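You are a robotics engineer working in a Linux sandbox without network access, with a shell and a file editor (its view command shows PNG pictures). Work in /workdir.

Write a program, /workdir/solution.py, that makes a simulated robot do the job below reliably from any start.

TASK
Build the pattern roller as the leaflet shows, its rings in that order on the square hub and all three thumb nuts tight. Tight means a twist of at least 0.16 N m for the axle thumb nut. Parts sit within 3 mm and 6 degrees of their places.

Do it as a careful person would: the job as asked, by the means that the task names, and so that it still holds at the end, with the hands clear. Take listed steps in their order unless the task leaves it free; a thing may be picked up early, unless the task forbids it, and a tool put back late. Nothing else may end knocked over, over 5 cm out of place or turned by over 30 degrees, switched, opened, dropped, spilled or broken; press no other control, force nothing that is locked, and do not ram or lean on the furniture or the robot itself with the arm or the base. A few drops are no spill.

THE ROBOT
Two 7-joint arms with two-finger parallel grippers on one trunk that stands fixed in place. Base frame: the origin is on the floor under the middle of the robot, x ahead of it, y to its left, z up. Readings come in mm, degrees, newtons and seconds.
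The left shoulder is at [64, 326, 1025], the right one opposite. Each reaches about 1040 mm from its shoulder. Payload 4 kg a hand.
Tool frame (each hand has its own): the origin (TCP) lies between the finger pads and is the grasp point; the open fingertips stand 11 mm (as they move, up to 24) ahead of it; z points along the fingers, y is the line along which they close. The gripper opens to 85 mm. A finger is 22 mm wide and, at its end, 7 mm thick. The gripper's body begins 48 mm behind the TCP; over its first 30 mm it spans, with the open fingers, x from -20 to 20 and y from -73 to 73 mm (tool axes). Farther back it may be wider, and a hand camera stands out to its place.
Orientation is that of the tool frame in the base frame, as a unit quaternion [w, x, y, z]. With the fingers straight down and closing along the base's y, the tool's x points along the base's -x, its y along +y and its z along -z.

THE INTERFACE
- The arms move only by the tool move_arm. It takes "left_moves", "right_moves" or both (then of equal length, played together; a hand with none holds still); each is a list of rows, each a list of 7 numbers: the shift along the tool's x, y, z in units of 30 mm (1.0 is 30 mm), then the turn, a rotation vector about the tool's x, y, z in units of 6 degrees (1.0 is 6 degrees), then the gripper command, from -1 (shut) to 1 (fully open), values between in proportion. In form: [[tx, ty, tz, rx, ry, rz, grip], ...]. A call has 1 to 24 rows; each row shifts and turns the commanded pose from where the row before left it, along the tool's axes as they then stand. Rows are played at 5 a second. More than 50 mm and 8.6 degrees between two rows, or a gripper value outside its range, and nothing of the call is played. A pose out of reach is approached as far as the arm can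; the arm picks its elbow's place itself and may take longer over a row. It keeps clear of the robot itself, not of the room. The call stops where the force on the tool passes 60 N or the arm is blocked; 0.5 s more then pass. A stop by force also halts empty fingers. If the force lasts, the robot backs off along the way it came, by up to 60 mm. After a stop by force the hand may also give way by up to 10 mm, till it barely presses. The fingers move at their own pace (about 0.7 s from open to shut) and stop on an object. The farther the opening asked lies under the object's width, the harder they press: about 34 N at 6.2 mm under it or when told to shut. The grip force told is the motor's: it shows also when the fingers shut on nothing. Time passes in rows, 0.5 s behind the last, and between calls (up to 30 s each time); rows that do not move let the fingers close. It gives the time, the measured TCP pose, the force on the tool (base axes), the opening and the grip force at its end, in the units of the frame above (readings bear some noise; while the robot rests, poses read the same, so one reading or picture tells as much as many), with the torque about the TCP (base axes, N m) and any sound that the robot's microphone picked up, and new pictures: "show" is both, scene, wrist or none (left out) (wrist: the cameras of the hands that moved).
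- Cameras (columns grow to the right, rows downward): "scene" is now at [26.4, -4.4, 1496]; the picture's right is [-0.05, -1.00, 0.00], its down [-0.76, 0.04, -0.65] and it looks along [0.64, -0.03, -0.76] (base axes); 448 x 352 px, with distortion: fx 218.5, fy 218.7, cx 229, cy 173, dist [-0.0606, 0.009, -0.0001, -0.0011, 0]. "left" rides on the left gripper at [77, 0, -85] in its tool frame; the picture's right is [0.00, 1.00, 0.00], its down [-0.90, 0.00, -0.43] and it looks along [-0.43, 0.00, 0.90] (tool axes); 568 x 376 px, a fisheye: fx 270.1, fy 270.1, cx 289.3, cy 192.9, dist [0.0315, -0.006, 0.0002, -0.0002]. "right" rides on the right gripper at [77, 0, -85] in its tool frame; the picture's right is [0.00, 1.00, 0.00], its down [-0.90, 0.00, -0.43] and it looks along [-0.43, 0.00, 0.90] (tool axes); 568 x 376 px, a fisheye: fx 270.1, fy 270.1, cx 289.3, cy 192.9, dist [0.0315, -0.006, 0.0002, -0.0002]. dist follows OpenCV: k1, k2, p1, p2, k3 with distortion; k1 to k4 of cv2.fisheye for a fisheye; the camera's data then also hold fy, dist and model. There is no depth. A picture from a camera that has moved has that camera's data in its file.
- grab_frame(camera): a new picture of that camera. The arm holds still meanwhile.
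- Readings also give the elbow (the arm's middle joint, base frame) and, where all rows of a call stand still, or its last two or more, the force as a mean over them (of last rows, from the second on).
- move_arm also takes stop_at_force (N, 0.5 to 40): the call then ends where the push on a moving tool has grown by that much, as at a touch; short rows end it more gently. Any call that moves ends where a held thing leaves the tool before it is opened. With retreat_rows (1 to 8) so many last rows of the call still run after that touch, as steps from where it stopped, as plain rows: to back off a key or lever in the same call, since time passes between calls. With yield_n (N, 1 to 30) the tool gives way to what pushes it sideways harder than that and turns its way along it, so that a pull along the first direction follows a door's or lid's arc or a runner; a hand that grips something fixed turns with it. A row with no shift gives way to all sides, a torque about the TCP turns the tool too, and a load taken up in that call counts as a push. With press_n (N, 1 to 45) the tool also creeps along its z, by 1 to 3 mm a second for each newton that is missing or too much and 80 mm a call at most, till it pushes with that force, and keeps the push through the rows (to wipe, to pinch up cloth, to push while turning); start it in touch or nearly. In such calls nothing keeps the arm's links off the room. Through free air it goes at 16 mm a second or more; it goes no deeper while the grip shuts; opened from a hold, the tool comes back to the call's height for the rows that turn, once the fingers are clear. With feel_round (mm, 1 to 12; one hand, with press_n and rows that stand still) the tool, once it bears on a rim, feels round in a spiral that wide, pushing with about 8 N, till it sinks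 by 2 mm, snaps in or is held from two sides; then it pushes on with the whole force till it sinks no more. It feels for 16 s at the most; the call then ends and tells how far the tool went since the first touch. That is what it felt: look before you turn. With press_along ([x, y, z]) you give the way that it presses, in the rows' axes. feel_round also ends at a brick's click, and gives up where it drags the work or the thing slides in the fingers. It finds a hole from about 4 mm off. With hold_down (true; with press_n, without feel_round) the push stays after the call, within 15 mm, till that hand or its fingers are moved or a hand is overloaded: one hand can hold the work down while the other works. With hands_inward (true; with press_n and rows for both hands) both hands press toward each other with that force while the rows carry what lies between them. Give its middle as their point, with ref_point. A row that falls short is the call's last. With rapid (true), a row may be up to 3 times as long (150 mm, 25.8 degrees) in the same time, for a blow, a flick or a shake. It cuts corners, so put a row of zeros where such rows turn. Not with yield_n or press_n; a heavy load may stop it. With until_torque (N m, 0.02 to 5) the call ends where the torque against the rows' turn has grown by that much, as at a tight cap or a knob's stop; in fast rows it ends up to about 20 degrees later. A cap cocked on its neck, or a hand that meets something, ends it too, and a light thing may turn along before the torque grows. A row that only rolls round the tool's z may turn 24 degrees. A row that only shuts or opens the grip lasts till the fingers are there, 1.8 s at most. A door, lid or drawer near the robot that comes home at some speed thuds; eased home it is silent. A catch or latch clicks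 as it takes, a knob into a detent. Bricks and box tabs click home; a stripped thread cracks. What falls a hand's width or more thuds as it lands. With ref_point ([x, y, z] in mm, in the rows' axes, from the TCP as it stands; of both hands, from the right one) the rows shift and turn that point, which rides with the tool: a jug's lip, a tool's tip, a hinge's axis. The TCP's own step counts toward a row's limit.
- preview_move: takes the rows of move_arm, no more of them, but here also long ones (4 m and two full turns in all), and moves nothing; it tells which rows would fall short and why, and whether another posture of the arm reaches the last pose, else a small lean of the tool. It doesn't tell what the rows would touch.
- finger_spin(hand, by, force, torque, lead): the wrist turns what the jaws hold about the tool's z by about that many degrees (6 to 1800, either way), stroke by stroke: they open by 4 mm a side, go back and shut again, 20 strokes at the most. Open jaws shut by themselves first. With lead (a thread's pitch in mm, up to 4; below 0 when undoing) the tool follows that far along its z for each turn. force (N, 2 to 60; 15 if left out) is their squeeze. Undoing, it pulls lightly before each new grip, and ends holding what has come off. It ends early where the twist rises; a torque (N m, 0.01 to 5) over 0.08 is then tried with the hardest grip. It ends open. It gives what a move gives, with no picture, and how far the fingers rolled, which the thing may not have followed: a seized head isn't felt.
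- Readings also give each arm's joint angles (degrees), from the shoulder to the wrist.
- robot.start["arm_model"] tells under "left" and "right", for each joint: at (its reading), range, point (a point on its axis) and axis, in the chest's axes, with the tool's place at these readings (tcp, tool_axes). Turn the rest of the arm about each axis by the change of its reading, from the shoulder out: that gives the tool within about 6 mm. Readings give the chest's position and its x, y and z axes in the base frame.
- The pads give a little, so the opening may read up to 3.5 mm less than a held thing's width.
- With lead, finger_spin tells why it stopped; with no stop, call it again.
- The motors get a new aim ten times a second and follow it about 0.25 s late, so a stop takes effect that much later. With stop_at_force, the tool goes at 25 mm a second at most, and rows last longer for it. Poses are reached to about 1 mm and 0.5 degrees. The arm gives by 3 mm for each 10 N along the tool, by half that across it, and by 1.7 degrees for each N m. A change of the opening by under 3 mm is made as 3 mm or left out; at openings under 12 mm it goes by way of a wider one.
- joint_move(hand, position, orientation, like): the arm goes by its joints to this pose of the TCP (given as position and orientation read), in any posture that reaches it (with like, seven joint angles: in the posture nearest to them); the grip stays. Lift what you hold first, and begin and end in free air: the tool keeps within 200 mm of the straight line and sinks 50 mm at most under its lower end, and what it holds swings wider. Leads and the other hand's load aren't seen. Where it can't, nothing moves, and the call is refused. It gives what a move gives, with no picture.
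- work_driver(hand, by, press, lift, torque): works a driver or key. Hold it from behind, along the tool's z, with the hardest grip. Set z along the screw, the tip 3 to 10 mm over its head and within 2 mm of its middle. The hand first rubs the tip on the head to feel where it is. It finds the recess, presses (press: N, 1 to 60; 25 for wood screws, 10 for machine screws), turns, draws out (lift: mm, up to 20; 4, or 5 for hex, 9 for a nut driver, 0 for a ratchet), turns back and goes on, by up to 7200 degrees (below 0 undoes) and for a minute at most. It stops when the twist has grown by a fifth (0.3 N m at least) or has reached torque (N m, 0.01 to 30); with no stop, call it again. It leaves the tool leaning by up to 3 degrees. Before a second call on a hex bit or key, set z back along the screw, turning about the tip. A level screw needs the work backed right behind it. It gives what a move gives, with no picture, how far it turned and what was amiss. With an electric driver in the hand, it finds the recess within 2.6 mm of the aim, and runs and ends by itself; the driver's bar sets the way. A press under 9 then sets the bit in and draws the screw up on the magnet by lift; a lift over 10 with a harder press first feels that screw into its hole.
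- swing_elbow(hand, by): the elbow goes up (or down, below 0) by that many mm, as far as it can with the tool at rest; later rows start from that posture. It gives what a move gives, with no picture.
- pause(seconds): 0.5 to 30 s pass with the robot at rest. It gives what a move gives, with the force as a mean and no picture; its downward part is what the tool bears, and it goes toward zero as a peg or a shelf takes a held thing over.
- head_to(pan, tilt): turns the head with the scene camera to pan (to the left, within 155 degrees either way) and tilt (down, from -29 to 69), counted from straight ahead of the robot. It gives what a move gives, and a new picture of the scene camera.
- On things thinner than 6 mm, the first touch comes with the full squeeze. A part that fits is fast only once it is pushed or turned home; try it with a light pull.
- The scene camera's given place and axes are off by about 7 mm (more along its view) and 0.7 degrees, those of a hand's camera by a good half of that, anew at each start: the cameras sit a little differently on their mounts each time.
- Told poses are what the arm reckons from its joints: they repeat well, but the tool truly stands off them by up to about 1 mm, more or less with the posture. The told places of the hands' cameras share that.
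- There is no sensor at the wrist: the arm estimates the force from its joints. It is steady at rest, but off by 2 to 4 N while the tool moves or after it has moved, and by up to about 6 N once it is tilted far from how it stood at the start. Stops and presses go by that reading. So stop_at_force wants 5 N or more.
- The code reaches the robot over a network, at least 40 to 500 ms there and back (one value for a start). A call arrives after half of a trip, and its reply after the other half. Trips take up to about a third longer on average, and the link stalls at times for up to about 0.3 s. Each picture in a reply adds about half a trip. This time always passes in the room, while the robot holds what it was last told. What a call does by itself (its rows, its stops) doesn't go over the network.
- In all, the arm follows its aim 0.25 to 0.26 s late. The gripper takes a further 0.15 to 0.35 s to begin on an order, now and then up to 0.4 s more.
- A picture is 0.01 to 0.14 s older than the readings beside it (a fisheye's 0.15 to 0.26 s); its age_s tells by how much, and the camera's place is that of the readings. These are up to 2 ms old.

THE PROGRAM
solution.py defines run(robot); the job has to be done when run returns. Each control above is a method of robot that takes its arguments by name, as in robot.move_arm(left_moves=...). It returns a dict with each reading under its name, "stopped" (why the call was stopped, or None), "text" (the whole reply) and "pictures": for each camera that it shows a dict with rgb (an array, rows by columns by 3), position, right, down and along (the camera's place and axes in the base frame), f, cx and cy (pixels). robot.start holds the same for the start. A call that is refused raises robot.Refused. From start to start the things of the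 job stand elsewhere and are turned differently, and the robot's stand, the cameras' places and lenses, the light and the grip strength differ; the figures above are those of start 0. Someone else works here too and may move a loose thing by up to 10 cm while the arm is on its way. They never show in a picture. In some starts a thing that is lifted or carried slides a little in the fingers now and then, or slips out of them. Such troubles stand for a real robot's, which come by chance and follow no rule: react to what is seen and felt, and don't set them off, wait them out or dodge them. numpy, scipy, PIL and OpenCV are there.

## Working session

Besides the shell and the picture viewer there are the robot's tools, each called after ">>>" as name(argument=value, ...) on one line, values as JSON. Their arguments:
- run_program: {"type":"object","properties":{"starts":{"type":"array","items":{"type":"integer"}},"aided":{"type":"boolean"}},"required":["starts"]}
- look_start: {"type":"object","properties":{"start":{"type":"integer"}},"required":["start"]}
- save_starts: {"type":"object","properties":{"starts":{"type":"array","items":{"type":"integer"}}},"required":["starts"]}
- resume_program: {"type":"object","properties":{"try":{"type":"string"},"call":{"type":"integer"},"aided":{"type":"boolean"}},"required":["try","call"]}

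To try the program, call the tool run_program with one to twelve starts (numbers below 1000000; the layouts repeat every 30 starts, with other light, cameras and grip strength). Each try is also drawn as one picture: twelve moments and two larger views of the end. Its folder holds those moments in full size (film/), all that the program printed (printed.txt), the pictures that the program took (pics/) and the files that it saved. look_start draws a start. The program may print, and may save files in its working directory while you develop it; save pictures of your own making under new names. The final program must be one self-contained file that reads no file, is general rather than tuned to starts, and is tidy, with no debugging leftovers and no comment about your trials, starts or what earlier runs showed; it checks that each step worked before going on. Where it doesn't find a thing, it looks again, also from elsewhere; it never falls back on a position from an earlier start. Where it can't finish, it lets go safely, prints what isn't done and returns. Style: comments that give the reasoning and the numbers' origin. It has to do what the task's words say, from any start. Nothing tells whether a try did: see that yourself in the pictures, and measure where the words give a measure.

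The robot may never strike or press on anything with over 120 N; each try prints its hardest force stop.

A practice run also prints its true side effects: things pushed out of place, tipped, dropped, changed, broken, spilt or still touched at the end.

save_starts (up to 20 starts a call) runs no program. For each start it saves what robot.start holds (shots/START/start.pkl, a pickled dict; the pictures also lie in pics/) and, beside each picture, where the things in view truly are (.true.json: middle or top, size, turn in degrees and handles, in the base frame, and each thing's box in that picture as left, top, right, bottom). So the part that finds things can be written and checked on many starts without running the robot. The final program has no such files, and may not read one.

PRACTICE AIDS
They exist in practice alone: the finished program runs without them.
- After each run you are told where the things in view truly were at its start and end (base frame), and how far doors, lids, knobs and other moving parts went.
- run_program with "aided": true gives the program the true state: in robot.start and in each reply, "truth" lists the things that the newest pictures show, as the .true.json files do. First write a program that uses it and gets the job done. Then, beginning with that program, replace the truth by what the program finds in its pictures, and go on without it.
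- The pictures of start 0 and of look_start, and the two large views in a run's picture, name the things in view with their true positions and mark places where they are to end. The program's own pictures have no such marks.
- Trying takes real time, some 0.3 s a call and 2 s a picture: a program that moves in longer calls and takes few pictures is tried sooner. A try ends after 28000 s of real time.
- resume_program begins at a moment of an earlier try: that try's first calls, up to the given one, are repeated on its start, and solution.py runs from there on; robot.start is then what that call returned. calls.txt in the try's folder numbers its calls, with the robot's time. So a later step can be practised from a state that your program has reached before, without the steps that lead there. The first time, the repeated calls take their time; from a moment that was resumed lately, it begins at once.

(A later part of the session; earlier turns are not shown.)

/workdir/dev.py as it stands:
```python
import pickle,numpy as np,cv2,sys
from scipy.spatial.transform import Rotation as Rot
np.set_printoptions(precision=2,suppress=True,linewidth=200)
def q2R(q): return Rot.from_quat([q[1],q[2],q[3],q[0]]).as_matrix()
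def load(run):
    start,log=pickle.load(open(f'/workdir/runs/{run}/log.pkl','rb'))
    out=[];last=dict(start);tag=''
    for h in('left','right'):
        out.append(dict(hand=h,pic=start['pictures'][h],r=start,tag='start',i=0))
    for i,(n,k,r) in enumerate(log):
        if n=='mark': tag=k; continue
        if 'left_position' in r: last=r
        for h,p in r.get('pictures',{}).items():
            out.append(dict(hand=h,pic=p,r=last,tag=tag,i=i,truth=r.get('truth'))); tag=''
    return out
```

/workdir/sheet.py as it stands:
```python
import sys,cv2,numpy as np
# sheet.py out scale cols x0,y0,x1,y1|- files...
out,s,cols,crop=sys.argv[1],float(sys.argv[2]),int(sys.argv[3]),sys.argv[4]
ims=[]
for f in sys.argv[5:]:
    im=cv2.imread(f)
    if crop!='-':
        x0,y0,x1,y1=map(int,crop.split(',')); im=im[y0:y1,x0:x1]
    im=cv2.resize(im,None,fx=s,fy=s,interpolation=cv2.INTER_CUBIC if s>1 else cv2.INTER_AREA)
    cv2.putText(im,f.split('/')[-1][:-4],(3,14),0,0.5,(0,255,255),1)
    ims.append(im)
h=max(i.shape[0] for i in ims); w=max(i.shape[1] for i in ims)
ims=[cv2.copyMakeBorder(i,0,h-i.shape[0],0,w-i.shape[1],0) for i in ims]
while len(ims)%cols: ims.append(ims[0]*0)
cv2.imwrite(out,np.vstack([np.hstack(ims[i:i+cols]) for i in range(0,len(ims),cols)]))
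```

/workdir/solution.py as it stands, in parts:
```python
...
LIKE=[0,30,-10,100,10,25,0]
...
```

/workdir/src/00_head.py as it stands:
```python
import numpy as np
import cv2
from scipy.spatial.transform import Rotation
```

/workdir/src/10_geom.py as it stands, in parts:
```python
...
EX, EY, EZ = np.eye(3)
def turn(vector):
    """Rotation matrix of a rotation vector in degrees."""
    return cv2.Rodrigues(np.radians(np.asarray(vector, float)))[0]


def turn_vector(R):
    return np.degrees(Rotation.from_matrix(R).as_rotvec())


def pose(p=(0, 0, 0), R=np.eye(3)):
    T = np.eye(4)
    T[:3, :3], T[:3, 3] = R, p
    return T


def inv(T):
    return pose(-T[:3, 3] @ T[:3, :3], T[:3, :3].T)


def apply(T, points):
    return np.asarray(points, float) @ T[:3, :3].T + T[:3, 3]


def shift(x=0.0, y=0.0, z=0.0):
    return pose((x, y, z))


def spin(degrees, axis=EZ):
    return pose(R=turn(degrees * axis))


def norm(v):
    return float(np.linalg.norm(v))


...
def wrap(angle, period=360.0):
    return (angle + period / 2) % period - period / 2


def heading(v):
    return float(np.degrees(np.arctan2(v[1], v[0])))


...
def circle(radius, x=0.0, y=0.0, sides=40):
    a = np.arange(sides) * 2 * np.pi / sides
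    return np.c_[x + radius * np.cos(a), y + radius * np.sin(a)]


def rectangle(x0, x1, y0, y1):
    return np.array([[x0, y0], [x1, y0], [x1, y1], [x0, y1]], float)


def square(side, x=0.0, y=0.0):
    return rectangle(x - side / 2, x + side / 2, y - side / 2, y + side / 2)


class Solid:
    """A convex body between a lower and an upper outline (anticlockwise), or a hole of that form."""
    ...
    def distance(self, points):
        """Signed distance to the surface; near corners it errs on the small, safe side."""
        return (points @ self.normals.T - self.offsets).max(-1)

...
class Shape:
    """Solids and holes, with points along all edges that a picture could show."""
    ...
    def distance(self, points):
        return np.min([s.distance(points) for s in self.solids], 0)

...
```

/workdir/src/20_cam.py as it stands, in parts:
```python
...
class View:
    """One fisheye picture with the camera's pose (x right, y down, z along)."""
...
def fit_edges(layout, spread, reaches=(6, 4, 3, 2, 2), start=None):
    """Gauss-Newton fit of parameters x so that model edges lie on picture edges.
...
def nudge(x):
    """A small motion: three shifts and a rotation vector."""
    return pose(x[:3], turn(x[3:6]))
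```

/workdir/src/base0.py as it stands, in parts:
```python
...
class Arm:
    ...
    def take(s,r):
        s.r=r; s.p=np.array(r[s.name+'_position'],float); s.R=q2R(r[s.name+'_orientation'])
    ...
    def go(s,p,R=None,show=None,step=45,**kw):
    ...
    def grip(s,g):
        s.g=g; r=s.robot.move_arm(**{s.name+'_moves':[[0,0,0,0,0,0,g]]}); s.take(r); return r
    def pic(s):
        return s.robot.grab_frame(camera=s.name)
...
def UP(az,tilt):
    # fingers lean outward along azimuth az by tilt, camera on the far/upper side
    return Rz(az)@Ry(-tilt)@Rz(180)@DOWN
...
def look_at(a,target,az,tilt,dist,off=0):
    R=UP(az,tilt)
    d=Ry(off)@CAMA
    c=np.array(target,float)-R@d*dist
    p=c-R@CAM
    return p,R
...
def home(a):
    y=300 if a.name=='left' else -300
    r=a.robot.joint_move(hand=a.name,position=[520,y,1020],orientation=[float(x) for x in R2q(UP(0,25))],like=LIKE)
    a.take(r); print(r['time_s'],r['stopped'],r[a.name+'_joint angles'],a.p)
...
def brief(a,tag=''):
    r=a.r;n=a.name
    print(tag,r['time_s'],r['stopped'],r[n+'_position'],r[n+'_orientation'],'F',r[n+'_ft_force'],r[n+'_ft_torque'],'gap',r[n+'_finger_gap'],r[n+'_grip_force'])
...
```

View /workdir/v/a.png

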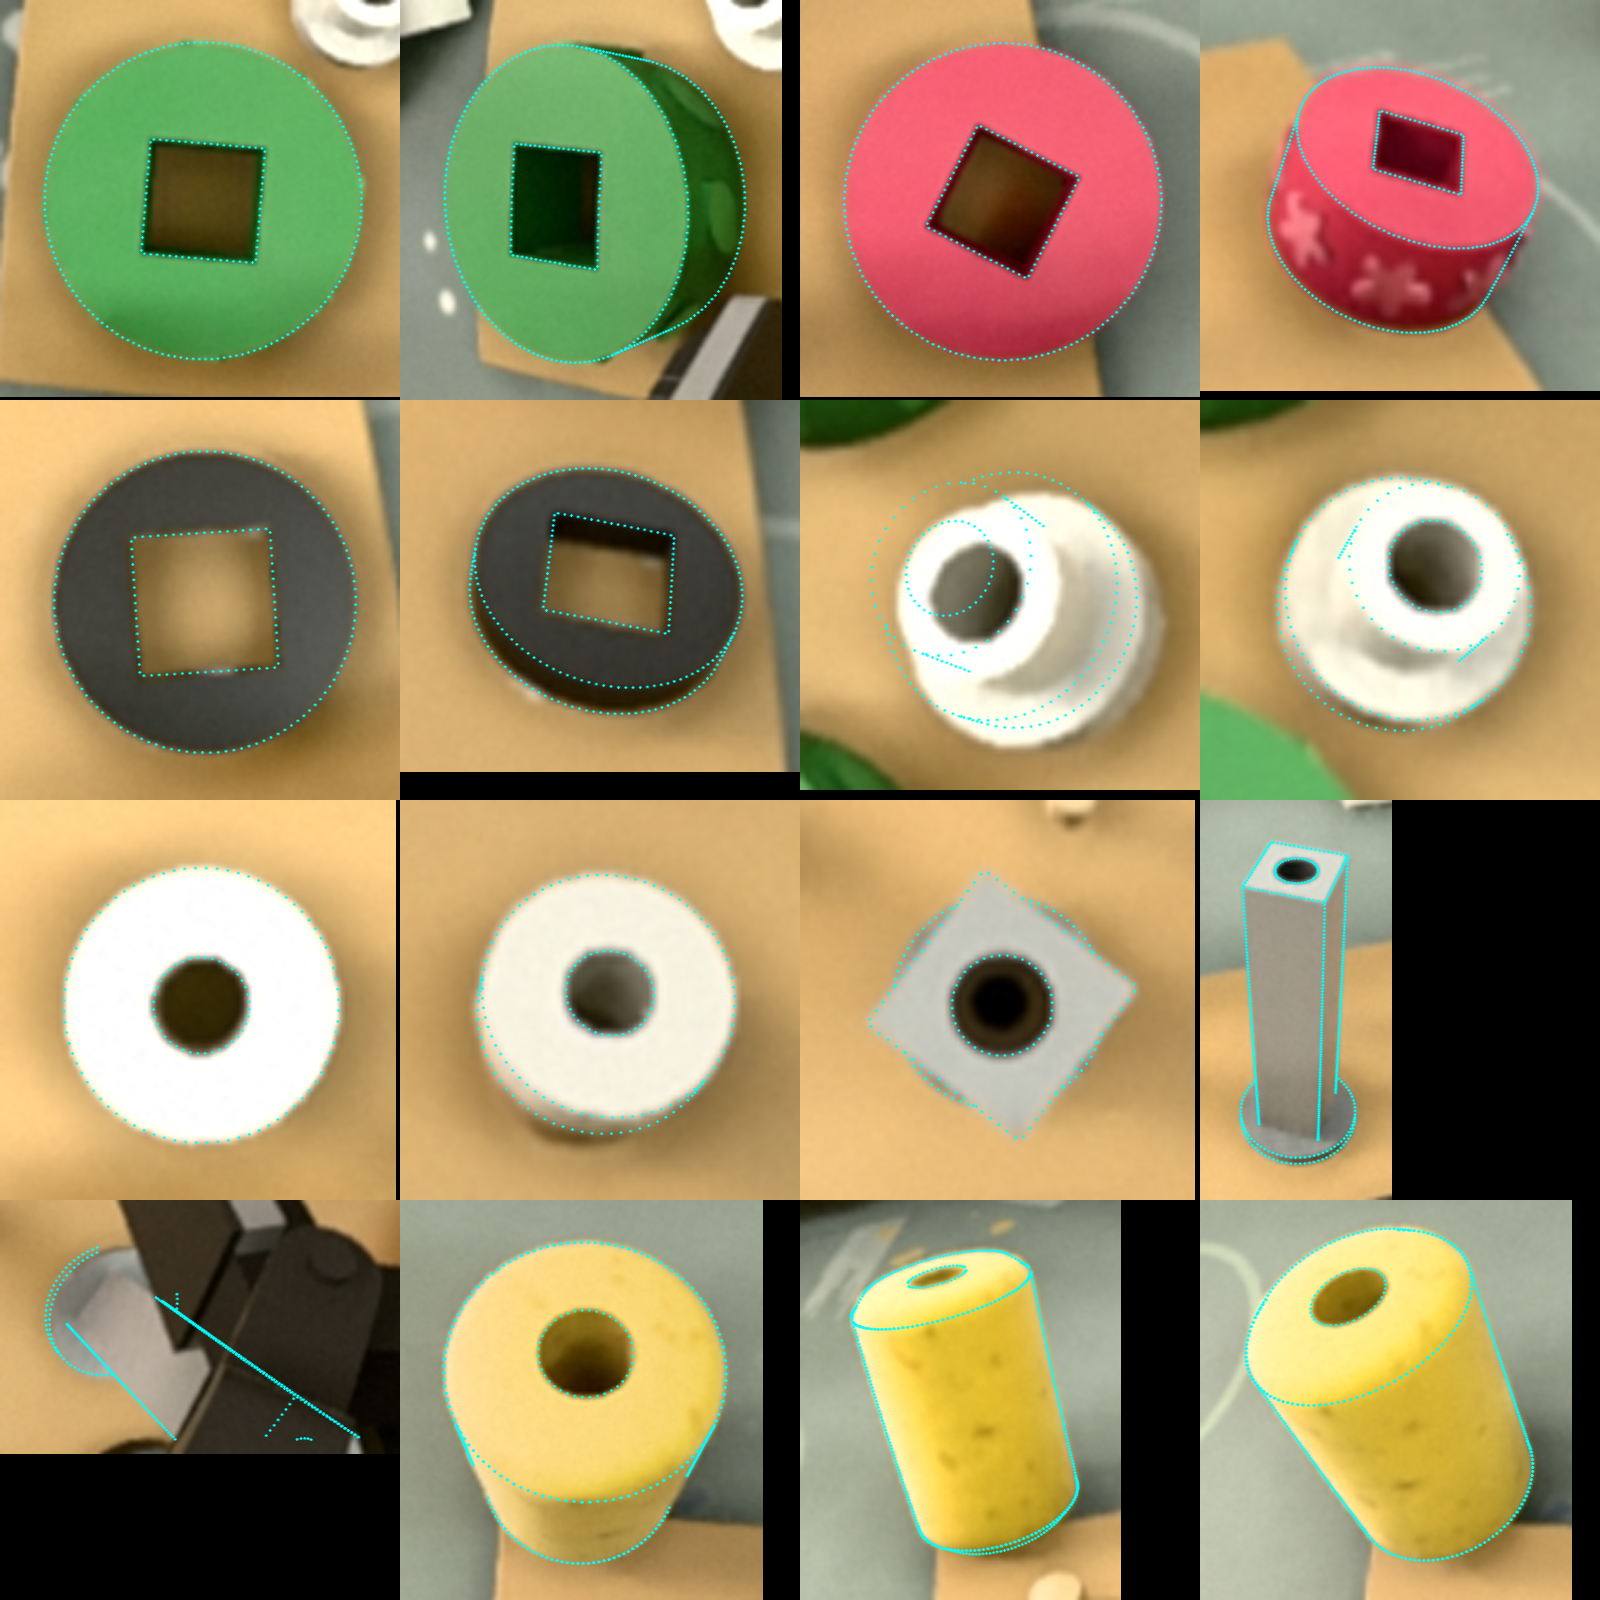

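```bash
cd /workdir; cat > src/t4.py <<'E'
def main(robot):
    L=Arm(robot,'left'); a=Arm(robot,'right')
    home(L); home(a)
    a.go([640,-120,930],UP(30,42)); brief(a)
    def step(d,tag):
        p0=a.p.copy(); l=a.R.T@np.array(d,float)/30
        a.take(robot.move_arm(right_moves=[[*map(float,l),0,0,0,a.g]]))
        p1=a.p.copy(); a.take(robot.pause(seconds=0.5))
        print(tag,d,(p1-p0).round(2),(a.p-p0).round(2),a.r['right_ft_force'])
    for d in ([.3,0,0],[.3,0,0],[.3,0,0],[-.3,0,0],[-.3,0,0],[-.3,0,0],[0,.5,0],[0,.5,0],[0,-.5,0],[0,-.5,0],[0,0,-10],[0,0,-10],[0,0,-30],[0,0,10],[0,0,30],[0,0,10]): step(d,'s')
    # take the frame by its square post
    T=np.array([724.3,-74.0,0]); az=100.3-90
    az=100.3
    R=UP(az-90,35); R=UP(az,35)
    a.g=0
    a.go(T+[0,0,900],R); brief(a,'above'); a.pic()
    a.go(T+[0,0,828],step=20); brief(a,'down'); a.take(robot.pause(seconds=1)); brief(a)
    a.grip(-1); brief(a,'grip'); a.take(robot.pause(seconds=1)); brief(a); a.pic()
    a.go(a.p+[0,0,15],step=5); a.take(robot.pause(seconds=1)); brief(a,'lift'); a.pic(); print([t for t in a.r['truth'] if 'frame' in t['name']])
    a.go([600,-40,a.p[2]],UP(45,35),step=20); a.take(robot.pause(seconds=1)); brief(a,'moved'); a.pic()
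    a.go(a.p-[0,0,15],step=5); brief(a,'set'); a.grip(0); a.go(a.p+[0,0,90]); 
    # look at the gripper and a nut from the side
    a.go([560,-200,900],UP(0,30))
    L.go([600,100,900],UP(-80,70)); L.pic()
    L.go([520,330,1000],UP(0,25))
    a.go([700,-300,900],UP(120,50)); 
    p,R=look_at(a,[569,-193,755],150,62,150,off=0); a.go(p+[0,0,20],R); a.pic(); brief(a)
E
cat src/base0.py src/t4.py > solution.py
```

```text
(no output)
```

>>> run_program(starts=[0], aided=true)

```text
start 0: the program ran to its end; ended at 89 s after 58 calls; force stops 0; side effects: none; picture: runs/007_start0/film.png
truly, at the start (base frame, mm): pattern roller frame middle [719.0, -42.0, 803.0], turned 10.0 degrees; square hub middle [718.0, 286.0, 798.0], turned -128.0 degrees; leaf ring middle [565.0, 372.0, 760.0], turned -95.0 degrees; ring spacer middle [654.0, 276.0, 752.0], turned -95.0 degrees; flower ring middle [710.0, 155.0, 762.0], turned -132.0 degrees; ring spacer middle [622.0, 178.0, 752.0], turned -10.0 degrees; leaf ring middle [656.0, 364.0, 760.0], turned -95.0 degrees; flanged bush middle [573.0, 280.0, 758.0], turned 179.0 degrees; foam feed sleeve middle [823.0, 371.0, 787.0], turned -86.0 degrees; flanged bush middle [552.0, 199.0, 760.0], turned -95.0 degrees; tie sleeve middle [685.0, -146.0, 752.0], turned -5.0 degrees; tie sleeve middle [669.0, -396.0, 765.0], turned -55.0 degrees; roller handle middle [758.0, -343.0, 763.0], turned 85.0 degrees; top plate middle [751.0, -254.0, 759.0], turned -95.0 degrees; axle thumb nut middle [510.0, -300.0, 747.0], turned -106.0 degrees; axle thumb nut middle [569.0, -193.0, 755.0], turned -60.0 degrees
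truly, at the end (base frame, mm): pattern roller frame middle [622.0, -17.0, 803.0], turned -45.0 degrees; square hub middle [718.0, 286.0, 798.0], turned -128.0 degrees; leaf ring middle [565.0, 372.0, 760.0], turned -95.0 degrees; ring spacer middle [654.0, 276.0, 752.0], turned -95.0 degrees; flower ring middle [710.0, 155.0, 762.0], turned -132.0 degrees; ring spacer middle [622.0, 178.0, 752.0], turned -10.0 degrees; leaf ring middle [656.0, 364.0, 760.0], turned -95.0 degrees; flanged bush middle [573.0, 280.0, 758.0], turned 179.0 degrees; foam feed sleeve middle [823.0, 371.0, 787.0], turned -86.0 degrees; flanged bush middle [552.0, 199.0, 760.0], turned -95.0 degrees; tie sleeve middle [685.0, -146.0, 752.0], turned -5.0 degrees; tie sleeve middle [669.0, -396.0, 765.0], turned -55.0 degrees; roller handle middle [758.0, -343.0, 763.0], turned 85.0 degrees; top plate middle [751.0, -254.0, 759.0], turned -95.0 degrees; axle thumb nut middle [510.0, -300.0, 747.0], turned -106.0 degrees; axle thumb nut middle [569.0, -193.0, 755.0], turned -60.0 degrees
8.0 None [-18.8, 8.5, -27.1, 109.3, 11.2, 38.7, -14.6] [ 520.3  299.7 1019.4]
16.9 None [-20.0, 8.7, -28.6, 109.1, 11.7, 39.1, -14.9] [ 520.2 -299.7 1019.6]
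 19.4 None [640.1, -120.6, 931.3] [-0.094, 0.901, 0.242, 0.347] F [-0.3, 0.0, -0.6] [-0.06, -0.15, 0.09] gap 85.3 0.1
s [0.3, 0, 0] [ 0.   0.  -0.1] [0. 0. 0.] [-0.3, 0.0, -0.6]
s [0.3, 0, 0] [ 0.   0.  -0.1] [ 0.   0.  -0.1] [-0.3, -0.1, -0.6]
s [0.3, 0, 0] [1.2 1.1 0. ] [1.2 1.  0.1] [-0.1, 0.2, 0.0]
s [-0.3, 0, 0] [0. 0. 0.] [0. 0. 0.] [-0.1, 0.2, 0.0]
s [-0.3, 0, 0] [-1.1  0.   0.1] [-1.1 -0.1  0.1] [0.3, 0.2, -0.2]
s [-0.3, 0, 0] [0. 0. 0.] [0. 0. 0.] [0.3, 0.2, -0.2]
s [0, 0.5, 0] [0. 0. 0.] [0. 0. 0.] [0.3, 0.2, -0.2]
s [0, 0.5, 0] [0. 0. 0.] [0. 0. 0.] [0.3, 0.2, -0.2]
s [0, -0.5, 0] [0. 0. 0.] [0. 0. 0.] [0.3, 0.2, -0.2]
s [0, -0.5, 0] [0. 0. 0.] [0. 0. 0.] [0.3, 0.2, -0.3]
s [0, 0, -10] [ -0.5  -0.3 -10.5] [ -0.4  -0.6 -10.5] [-1.0, 2.3, 1.2]
s [0, 0, -10] [ 0.1  0.7 -9.6] [ 0.   0.5 -9.7] [-1.0, 1.5, 1.0]
s [0, 0, -30] [  0.    0.1 -29.6] [ -0.1  -0.2 -30. ] [0.1, -1.0, 1.3]
s [0, 0, 10] [ 0.7  0.3 10.1] [ 0.7  0.1 10. ] [1.5, -1.5, -0.7]
s [0, 0, 30] [ 0.  -0.4 30.6] [-0.4 -0.1 29.8] [1.1, 0.5, -0.5]
s [0, 0, 10] [-0.3  0.1 10.2] [-0.3  0.2 10.2] [0.3, 0.2, -0.2]
above 55.5 None [725.2, -75.4, 901.4] [-0.229, 0.611, 0.732, 0.194] F [0.5, -0.1, -1.4] [0.19, 0.05, 0.08] gap 43.2 0.0
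down 57.4 None [723.5, -73.4, 827.2] [-0.229, 0.611, 0.732, 0.194] F [1.0, -1.6, -0.8] [0.23, 0.04, 0.07] gap 43.2 0.0
 59.0 None [723.5, -73.6, 827.4] [-0.229, 0.611, 0.732, 0.194] F [1.0, -1.6, -0.8] [0.24, 0.03, 0.06] gap 43.2 0.1
grip 61.2 None [723.6, -73.7, 827.4] [-0.23, 0.611, 0.732, 0.194] F [0.3, -3.0, 0.1] [0.27, 0.08, -0.01] gap 11.9 33.6
 62.9 None [723.7, -73.3, 827.3] [-0.229, 0.611, 0.733, 0.193] F [1.0, -4.2, 2.1] [0.15, 0.17, 0.1] gap 11.9 34.3
lift 66.0 None [723.5, -73.4, 841.7] [-0.229, 0.611, 0.733, 0.193] F [2.5, -1.5, -5.5] [0.13, 0.38, 0.2] gap 11.9 34.0
[{'name': 'pattern roller frame', 'centre': [718.0, -43.0, 813.0], 'size': [106.0, 113.0, 127.0], 'yaw': 10.0, 'tilt': 10, 'foot_top_z': [740.0, 885.0]}]
moved 70.3 None [599.4, -39.4, 842.3] [-0.116, 0.882, 0.364, 0.277] F [-0.3, -1.2, -1.4] [-0.2, 0.04, 0.13] gap 11.9 33.6
set 71.8 None [600.2, -39.6, 827.5] [-0.118, 0.881, 0.364, 0.279] F [1.0, -0.6, -1.2] [-0.04, 0.02, 0.11] gap 11.9 33.6
 88.4 None [685.9, -288.5, 895.2] [-0.345, 0.528, 0.742, 0.228] F [1.4, -1.4, -0.9] [0.16, 0.18, 0.17] gap 42.3 0.0
```

```bash
cd /workdir; head -22 runs/007_start0/printed.txt; python3 sheet.py v/a.png 1 3 - $(ls runs/007_start0/pics/*.png | tail -n +4)
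```

```text
8.0 None [-18.8, 8.5, -27.1, 109.3, 11.2, 38.7, -14.6] [ 520.3  299.7 1019.4]
16.9 None [-20.0, 8.7, -28.6, 109.1, 11.7, 39.1, -14.9] [ 520.2 -299.7 1019.6]
 19.4 None [640.1, -120.6, 931.3] [-0.094, 0.901, 0.242, 0.347] F [-0.3, 0.0, -0.6] [-0.06, -0.15, 0.09] gap 85.3 0.1
s [0.3, 0, 0] [ 0.   0.  -0.1] [0. 0. 0.] [-0.3, 0.0, -0.6]
s [0.3, 0, 0] [ 0.   0.  -0.1] [ 0.   0.  -0.1] [-0.3, -0.1, -0.6]
s [0.3, 0, 0] [1.2 1.1 0. ] [1.2 1.  0.1] [-0.1, 0.2, 0.0]
s [-0.3, 0, 0] [0. 0. 0.] [0. 0. 0.] [-0.1, 0.2, 0.0]
s [-0.3, 0, 0] [-1.1  0.   0.1] [-1.1 -0.1  0.1] [0.3, 0.2, -0.2]
s [-0.3, 0, 0] [0. 0. 0.] [0. 0. 0.] [0.3, 0.2, -0.2]
s [0, 0.5, 0] [0. 0. 0.] [0. 0. 0.] [0.3, 0.2, -0.2]
s [0, 0.5, 0] [0. 0. 0.] [0. 0. 0.] [0.3, 0.2, -0.2]
s [0, -0.5, 0] [0. 0. 0.] [0. 0. 0.] [0.3, 0.2, -0.2]
s [0, -0.5, 0] [0. 0. 0.] [0. 0. 0.] [0.3, 0.2, -0.3]
s [0, 0, -10] [ -0.5  -0.3 -10.5] [ -0.4  -0.6 -10.5] [-1.0, 2.3, 1.2]
s [0, 0, -10] [ 0.1  0.7 -9.6] [ 0.   0.5 -9.7] [-1.0, 1.5, 1.0]
s [0, 0, -30] [  0.    0.1 -29.6] [ -0.1  -0.2 -30. ] [0.1, -1.0, 1.3]
s [0, 0, 10] [ 0.7  0.3 10.1] [ 0.7  0.1 10. ] [1.5, -1.5, -0.7]
s [0, 0, 30] [ 0.  -0.4 30.6] [-0.4 -0.1 29.8] [1.1, 0.5, -0.5]
s [0, 0, 10] [-0.3  0.1 10.2] [-0.3  0.2 10.2] [0.3, 0.2, -0.2]
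above 55.5 None [725.2, -75.4, 901.4] [-0.229, 0.611, 0.732, 0.194] F [0.5, -0.1, -1.4] [0.19, 0.05, 0.08] gap 43.2 0.0
down 57.4 None [723.5, -73.4, 827.2] [-0.229, 0.611, 0.732, 0.194] F [1.0, -1.6, -0.8] [0.23, 0.04, 0.07] gap 43.2 0.0
 59.0 None [723.5, -73.6, 827.4] [-0.229, 0.611, 0.732, 0.194] F [1.0, -1.6, -0.8] [0.24, 0.03, 0.06] gap 43.2 0.1
```

View /workdir/v/a.png

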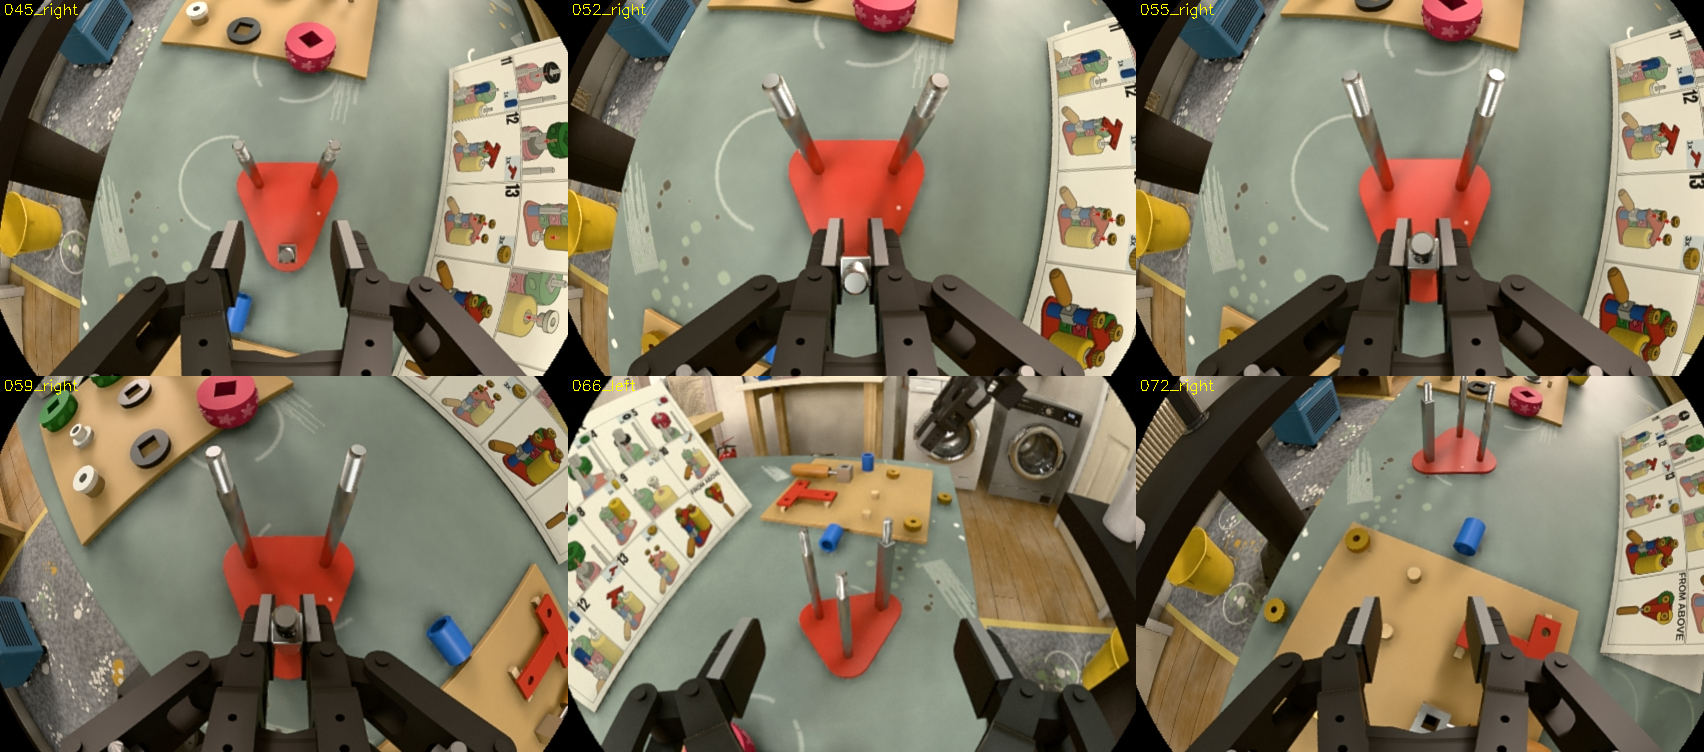

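```bash
cd /workdir
cat > src/15_parts.py <<'E'


# ---------------------------------------------------------------- the kit

TABLE, BOARD = 740.0, 748.0
TIE, RING_AXLE, FOAM_AXLE = (0.0, 0.0), (65.0, 29.0), (65.0, -29.0)
POSTS = (TIE, RING_AXLE, FOAM_AXLE)


def rod(radius, z0, z1, x=0.0, y=0.0, upper=None, **options):
    sides = 40 if radius > 10 else 20
    top = None if upper is None else circle(upper, x, y, sides)
    return Solid(circle(radius, x, y, sides), z0, z1, top, **options)


def base_outline():
    round_all = np.vstack([circle(23.9, *post) for post in POSTS]).astype(np.float32)
    return cv2.convexHull(round_all, clockwise=False)[:, 0].astype(float)


ALONG_HANDLE = pose((0, 0, 15), turn(90 * EY))
SHAPES = {
    "frame": Shape(Solid(base_outline(), 0, 4), Solid(square(11.6), 4, 102), rod(4.9, 4, 104, *RING_AXLE),
                   rod(4.9, 4, 104, *FOAM_AXLE), *[rod(3.95, 102, 126.5, *post) for post in POSTS]),
    "sleeve": Shape(rod(13, 0, 35), rod(8.6, 0, 35, hole=True)),
    "bush": Shape(rod(14, 0, 8), rod(8.9, 8, 21), rod(5.2, 0, 21, hole=True)),
    "hub": Shape(rod(19, 0, 4), Solid(square(20), 4, 100), rod(5.3, 0, 100, hole=True)),
    "leaf": Shape(rod(28.5, 0, 24), Solid(square(20.6), 0, 24, hole=True)),
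    "flower": Shape(rod(28.5, 0, 28), Solid(square(20.6), 0, 28, hole=True)),
    "spacer": Shape(rod(22, 0, 8), Solid(square(20.6), 0, 8, hole=True)),
    "foam": Shape(rod(24, 0, 3.5, upper=27.5), rod(27.5, 3.5, 80.5), rod(27.5, 80.5, 84, upper=24),
                  rod(9.1, 0, 84, hole=True)),
    "handle": Shape(Solid(square(26), 0, 30), Solid(square(12.6), 0, 30, hole=True),
                    rod(4, 13, 33, place=ALONG_HANDLE), rod(11, 33, 45, upper=14.5, place=ALONG_HANDLE),
                    rod(14.5, 45, 108, place=ALONG_HANDLE), rod(14.5, 108, 118, upper=10.5, place=ALONG_HANDLE)),
    "plate": Shape(Solid(rectangle(51, 79, -44, 44), 0, 6), Solid(rectangle(-14, 51, -14, 14), 0, 6),
                   *[rod(4.7, 0, 6, *post, hole=True) for post in POSTS]),
    "nut": Shape(rod(13.7, 0, 14), rod(4.1, 0, 14, hole=True)),
}


# ---------------------------------------------------------------- the hand

CAMERA = pose((77, 0, -85), np.array([[0, 1, 0], [-0.90259, 0, -0.43051], [-0.43051, 0, 0.90259]]).T)
WRIST = 309.5


def tip_ahead(gap):
    """How far the fingertips stand ahead of the TCP: they swing on links of 57.5 mm (11 mm open, 24 shut)."""
    return np.sqrt(57.5 ** 2 - (gap / 2 - 5.7) ** 2) - 33.0


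def leaning(azimuth, lean):
    """Tool axes with the fingers leaning out from straight down toward the azimuth, camera on top."""
    return turn(azimuth * EZ) @ turn(-lean * EY) @ np.diag([1.0, -1.0, -1.0])
E
cat > src/30_arm.py <<'E'


# ---------------------------------------------------------------- the arms

POSTURE = [0, 30, -10, 100, 10, 25, 0]


class Arm:
    """One arm. It keeps the commanded pose (aim), because rows count from that and not from the reading."""

    def __init__(self, robot, name):
        self.robot, self.name = robot, name
        self.side = 1 if name == "left" else -1
        self.shoulder = np.array([64.0, 326.0 * self.side, 1025.0])
        self.mount = np.eye(4)
        self.opening = 85.0
        self.read(robot.start)
        self.aim = self.pose

    def read(self, reply):
        w, x, y, z = reply[self.name + "_orientation"]
        self.pose = pose(reply[self.name + "_position"], Rotation.from_quat([x, y, z, w]).as_matrix())
        self.force = np.array(reply[self.name + "_ft_force"], float)
        self.torque = np.array(reply[self.name + "_ft_torque"], float)
        self.gap = reply[self.name + "_finger_gap"]
        self.joints = np.array(reply[self.name + "_joint angles"], float)
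        self.reply = reply

    def rows_through(self, poses, step):
        rows, here = [], self.aim
        for there in poses:
            travel = there[:3, 3] - here[:3, 3]
            swing = turn_vector(here[:3, :3].T @ there[:3, :3])
            count = max(1, int(np.ceil(max(norm(travel) / step, norm(swing) / 8.0) - 1e-6)))
            for k in range(count):
                axes = here[:3, :3] @ turn(swing * k / count)
                rows.append([*(travel @ axes / count / 30), *(swing / count / 6), self.opening / 42.5 - 1])
            here = there
        return np.array(rows).tolist()

    def move(self, *poses, step=45.0, picture=False, loaded=False, **options):
        """Goes through the poses in straight lines; tells whether the last one was reached."""
        if picture:
            poses += (poses[-1],) * 2
        rows = self.rows_through(poses, step)
        while rows:
            part, rows = rows[:24], rows[24:]
            if picture and not rows:
                options["show"] = "wrist"
            self.read(self.robot.move_arm(**{self.name + "_moves": part}, **options))
            if self.reply["stopped"]:
                self.aim = self.pose
                return False
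        error = inv(poses[-1]) @ self.pose
        there = norm(error[:3, 3]) < 3 and norm(turn_vector(error[:3, :3])) < 1.5
        self.aim = poses[-1] if (there or loaded) and "press_n" not in options else self.pose
        return there

    def jump(self, goal):
        x, y, z, w = Rotation.from_matrix(goal[:3, :3]).as_quat().tolist()
        self.read(self.robot.joint_move(hand=self.name, position=goal[:3, 3].tolist(), orientation=[w, x, y, z],
                                        like=POSTURE))
        self.aim = self.pose if self.reply["stopped"] else goal

    def open_to(self, opening):
        self.opening = float(np.clip(opening, 0, 85))
        self.move(self.aim, loaded=True)

    def view(self):
        reply = self.reply if self.name in self.reply.get("pictures", {}) else self.robot.grab_frame(camera=self.name)
        return View(reply["pictures"][self.name], self.mount)
E
cat > src/dev_tail.py <<'E'

import pickle
np.set_printoptions(precision=2,suppress=True,linewidth=200)
class Log:
    def __init__(s,robot):
        s._r=robot; s.start=robot.start; s.Refused=robot.Refused; s.log=[]
    def __getattr__(s,n):
        f=getattr(s._r,n)
        def g(**k):
            r=f(**k); s.log.append((n,k,r)); return r
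        return g
    def mark(s,t): s.log.append(('mark',t,None))
    def save(s): pickle.dump((s.start,s.log),open('log.pkl','wb'))
def brief(a,tag=''):
    r=a.reply
    print(f"{tag} t={r['time_s']} p={a.pose[:3,3]} aim-p={a.aim[:3,3]-a.pose[:3,3]} F={a.force} M={a.torque} gap={a.gap}",r['stopped'] or '', ' | '.join(l for l in r['text'].split('\n') if not l.startswith(('time_s','left','right','chest','head','stopped'))))
def run(robot):
    robot=Log(robot)
    try: main(robot)
    finally: robot.save()
E
cat > src/t5.py <<'E'
XR=np.array([1.5,2.1,-4.6,-.04,0,.2]); XL=np.array([0.27,.14,6.0,.22,-.43,.09])
def up(T,z): return pose([T[0,3],T[1,3],max(z,T[2,3])],T[:3,:3])
def travel(a,T,z=930,**k): return a.move(up(a.aim,z),up(T,z),T,**k)
def look_pose(t,az,lean,dist):
    R=leaning(az,lean); C=R@CAMERA[:3,:3]
    return pose(np.array(t)-C[:,2]*dist,C)@inv(CAMERA)
def pads(g):
    z=tip_ahead(g)
    return Shape(Solid(rectangle(-13,13,g/2,g/2+30),z-60,z),Solid(rectangle(-13,13,-g/2-30,-g/2),z-60,z))
def refine(a,views,name,T0,sd=(3,3,1,.01,.01,5),extra=()):
    def layout(x):
        return [(v,SHAPES[name],inv(v.pose)@T0@nudge(x),[(pads(a.gap),inv(CAMERA@a.mount))]+[(SHAPES[n],inv(v.pose)@T) for n,T in extra]) for v in views]
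    x,C=fit_edges(layout,sd); print('  fit',name,x); return T0@nudge(x)
def grasp_pose(P,az,lean,width,c):
    # pad's low corner on the part's axis, c above its foot
    R=leaning(az,lean)
    return pose(P[:3,3]+[0,0,c]-R@[-11,0,tip_ahead(width)],R)
def tool_of(a,v): return v.told@inv(CAMERA)
def pick(a,name,P,az,width,c,lean=40):
    a.opening=85
    travel(a,look_pose(apply(P,SHAPES[name].middle),az,lean,200+SHAPES[name].middle[2]),picture=True); v=a.view()
    P=refine(a,[v],name,P)
    if name=='hub': az=az+wrap(heading(P[:3,0])-az,90)
    G=grasp_pose(P,az,lean,width,c); a.opening=width+14
    a.move(shift(z=50)@G,G,step=25); a.open_to(0); brief(a,'grip')
    H=inv(a.pose)@P
    a.move(shift(z=20)@a.aim,step=10); a.move(up(a.aim,930),picture=True); v=a.view()
    H2=inv(tool_of(a,v))@refine(a,[v],name,tool_of(a,v)@H,(2,2,1,1,1,2))
    return H2
def main(robot):
    L=Arm(robot,'left'); R=Arm(robot,'right'); L.mount=nudge(XL); R.mount=nudge(XR)
    for a in (L,R): a.jump(pose([520,300*a.side,1020],leaning(0,25)))
    R.move(pose([640,-60,930],leaning(0,40))); L.move(pose([600,130,960],leaning(-90,65)),picture=True)
    L.move(pose([520,300,1000],leaning(0,25)))
    F=pose([724.3,-74,740],turn([0,0,100.3]))
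    travel(R,look_pose(apply(F,[40,0,50]),10,40,260),picture=True); F=refine(R,[R.view()],'frame',F)
    az=heading(F[:3,0])-90
    G=grasp_pose(F,az,25,12,70); R.opening=30
    R.move(shift(z=70)@G,G,step=25); R.open_to(0); H=inv(G)@F
    F=pose([640,-50,740],turn([0,0,132]))
    R.move(shift(z=12)@G,step=6,picture=True); brief(R,'lift')
    R.move(shift(z=12)@F@inv(H),F@inv(H),step=12); R.open_to(30); R.move(shift(z=80)@R.aim); R.move(pose([520,-300,1000],leaning(0,25)))
    H=pick(L,'hub',pose([718,286,748],turn([0,0,-128])),-20,20,62)
    A=F@shift(*RING_AXLE)
    def aligned(A,H,az):
        return min((A@spin(k*90) for k in range(4)),key=lambda S:abs(wrap(heading((S@inv(H))[:3,0])-az)))
    S=aligned(A,H,-40)
    travel(L,shift(-40,40,140)@S@inv(H),z=990,picture=True); v=L.view()
    F=refine(L,[v],'frame',F,(3,3,.5,.01,.01,3),[('hub',tool_of(L,v)@H)])
    H=inv(tool_of(L,v))@refine(L,[v],'hub',tool_of(L,v)@H,(2,2,1,1,1,2))
    S=aligned(F@shift(*RING_AXLE),H,-40)
    print('cam-tool',(inv(L.pose)@tool_of(L,v))[:3,3])
    H=inv(L.pose)@tool_of(L,v)@H
    L.move(shift(z=131)@S@inv(H),picture=True); brief(L,'hover')
    for z in (120,108,101,96,80,50,20,4):
        L.move(shift(z=z)@S@inv(H),step=4,loaded=True); brief(L,f'z{z}')
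        if L.force[2]>10: break
    L.view()
    L.open_to(34); L.move(shift(z=70)@L.aim,picture=True); print([t for t in L.reply['truth'] if t['name'][:4] in('patt','squa')])
    robot.mark(('state',F))
E
cat src/00_head.py src/10_geom.py src/15_parts.py src/20_cam.py src/30_arm.py src/t5.py src/dev_tail.py > solution.py; python3 -c "
exec(open('solution.py').read()); print(base_outline()[:5], [len(s.points) for s in SHAPES.values()], SHAPES['frame'].solids[0].distance(np.array([[30,0,2.]])))"
```

```text
[[88.9  29.  ]
 [88.61 32.74]
 [87.73 36.39]
 [86.3  39.85]
 [84.34 43.05]] [5601, 1320, 600, 704, 1176, 1296, 536, 3680, 3708, 842, 560] [-2.]
```

>>> run_program(starts=[0], aided=true)

```text
start 0: the program ran to its end; ended at 73 s after 31 calls; force stops 0; side effects: none; picture: runs/008_start0/film.png
truly, at the start (base frame, mm): pattern roller frame middle [719.0, -42.0, 803.0], turned 10.0 degrees; square hub middle [718.0, 286.0, 798.0], turned -128.0 degrees; leaf ring middle [565.0, 372.0, 760.0], turned -95.0 degrees; ring spacer middle [654.0, 276.0, 752.0], turned -95.0 degrees; flower ring middle [710.0, 155.0, 762.0], turned -132.0 degrees; ring spacer middle [622.0, 178.0, 752.0], turned -10.0 degrees; leaf ring middle [656.0, 364.0, 760.0], turned -95.0 degrees; flanged bush middle [573.0, 280.0, 758.0], turned 179.0 degrees; foam feed sleeve middle [823.0, 371.0, 787.0], turned -86.0 degrees; flanged bush middle [552.0, 199.0, 760.0], turned -95.0 degrees; tie sleeve middle [685.0, -146.0, 752.0], turned -5.0 degrees; tie sleeve middle [669.0, -396.0, 765.0], turned -55.0 degrees; roller handle middle [758.0, -343.0, 763.0], turned 85.0 degrees; top plate middle [751.0, -254.0, 759.0], turned -95.0 degrees; axle thumb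 nut middle [510.0, -300.0, 747.0], turned -106.0 degrees; axle thumb nut middle [569.0, -193.0, 755.0], turned -60.0 degrees
truly, at the end (base frame, mm): pattern roller frame middle [620.0, -25.0, 803.0], turned 43.0 degrees; square hub middle [577.0, -21.0, 795.0], turned -138.0 degrees; leaf ring middle [565.0, 372.0, 760.0], turned -95.0 degrees; ring spacer middle [654.0, 276.0, 752.0], turned -95.0 degrees; flower ring middle [710.0, 155.0, 762.0], turned -132.0 degrees; ring spacer middle [622.0, 178.0, 752.0], turned -10.0 degrees; leaf ring middle [656.0, 364.0, 760.0], turned -95.0 degrees; flanged bush middle [573.0, 280.0, 758.0], turned 179.0 degrees; foam feed sleeve middle [823.0, 371.0, 787.0], turned -86.0 degrees; flanged bush middle [552.0, 199.0, 760.0], turned -95.0 degrees; tie sleeve middle [685.0, -146.0, 752.0], turned -5.0 degrees; tie sleeve middle [669.0, -396.0, 765.0], turned -55.0 degrees; roller handle middle [758.0, -343.0, 763.0], turned 85.0 degrees; top plate middle [751.0, -254.0, 759.0], turned -95.0 degrees; axle thumb nut middle [510.0, -300.0, 747.0], turned -106.0 degrees; axle thumb nut middle [569.0, -193.0, 755.0], turned -60.0 degrees
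  fit frame [ 0.45  0.79 -0.3  -0.    0.   -0.14]
lift t=33.7 p=[722.4 -74.  848.2] aim-p=[0.67 0.24 0.36] F=[ 1.4  1.6 -5.5] M=[-0.44  0.17 -0.16] gap=11.9  
  fit hub [ 0.93  0.42  0.68 -0.   -0.    0.33]
grip t=47.7 p=[712.  289.1 836.6] aim-p=[ 0.05  0.32 -0.2 ] F=[-1.8  1.2  0.3] M=[ 0.04 -0.39 -0.09] gap=20.0  
  fit hub [ 0.41 -1.31  0.67 -0.4   0.18 -0.17]
  fit frame [-0.35 -0.12  0.15  0.    0.    0.12]
  fit hub [-0.04 -0.15  0.38 -0.08  0.02 -0.07]
cam-tool [0.65 0.24 0.18]
hover t=56.5 p=[571.  -16.  957.6] aim-p=[0.   0.15 0.09] F=[-2.4  2.6 -1.9] M=[-0.45 -0.48 -0.09] gap=20.0  
z120 t=57.9 p=[571.3 -15.6 947. ] aim-p=[-0.3  -0.25 -0.31] F=[-3.5  1.  -1.6] M=[-0.11 -0.66  0.18] gap=20.0  
z108 t=59.3 p=[570.5 -15.8 933.6] aim-p=[ 0.5  -0.05  1.09] F=[-3.6  1.3 -0.7] M=[-0.14 -0.6   0.17] gap=20.0  
z101 t=60.4 p=[571.  -15.9 927.3] aim-p=[0.   0.05 0.39] F=[-2.8  1.3 -0.5] M=[-0.17 -0.45  0.14] gap=20.0  
z96 t=61.5 p=[570.9 -15.7 922.8] aim-p=[ 0.1  -0.15 -0.11] F=[-2.2  0.8 -0.5] M=[ 0.01 -0.34  0.03] gap=20.0  
z80 t=62.9 p=[570.7 -15.8 905.5] aim-p=[ 0.3  -0.05  1.19] F=[-2.7  1.1 -1.1] M=[-0.17 -0.48  0.08] gap=20.0  
z50 t=65.2 p=[571.3 -16.2 875.8] aim-p=[-0.3   0.35  0.89] F=[-2.7  1.  -0.9] M=[-0.18 -0.54  0.11] gap=20.0  
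z20 t=67.5 p=[571.5 -16.1 845.4] aim-p=[-0.5   0.25  1.29] F=[-2.4  0.7 -2.1] M=[-0.11 -0.53  0.07] gap=20.0  
z4 t=68.9 p=[571.8 -16.2 833.3] aim-p=[-0.8   0.35 -2.61] F=[-2.9  1.9  2. ] M=[-0.16 -0.36  0.02] gap=20.0  
[{'name': 'pattern roller frame', 'centre': [620.0, -25.0, 803.0], 'size': [106.0, 113.0, 127.0], 'yaw': 43.0, 'tilt': 0, 'foot_top_z': [740.0, 867.0]}, {'name': 'square hub', 'centre': [577.0, -21.0, 795.0], 'size': [38.0, 38.0, 100.0], 'yaw': -138.0, 'tilt': 0, 'foot_top_z': [745.0, 845.0]}]
```

```bash
cd /workdir; R=$(ls -d runs/* | tail -1); python3 sheet.py v/a.png 1 3 - $(ls $R/pics/*.png | tail -n +4)
```

```text
(no output)
```

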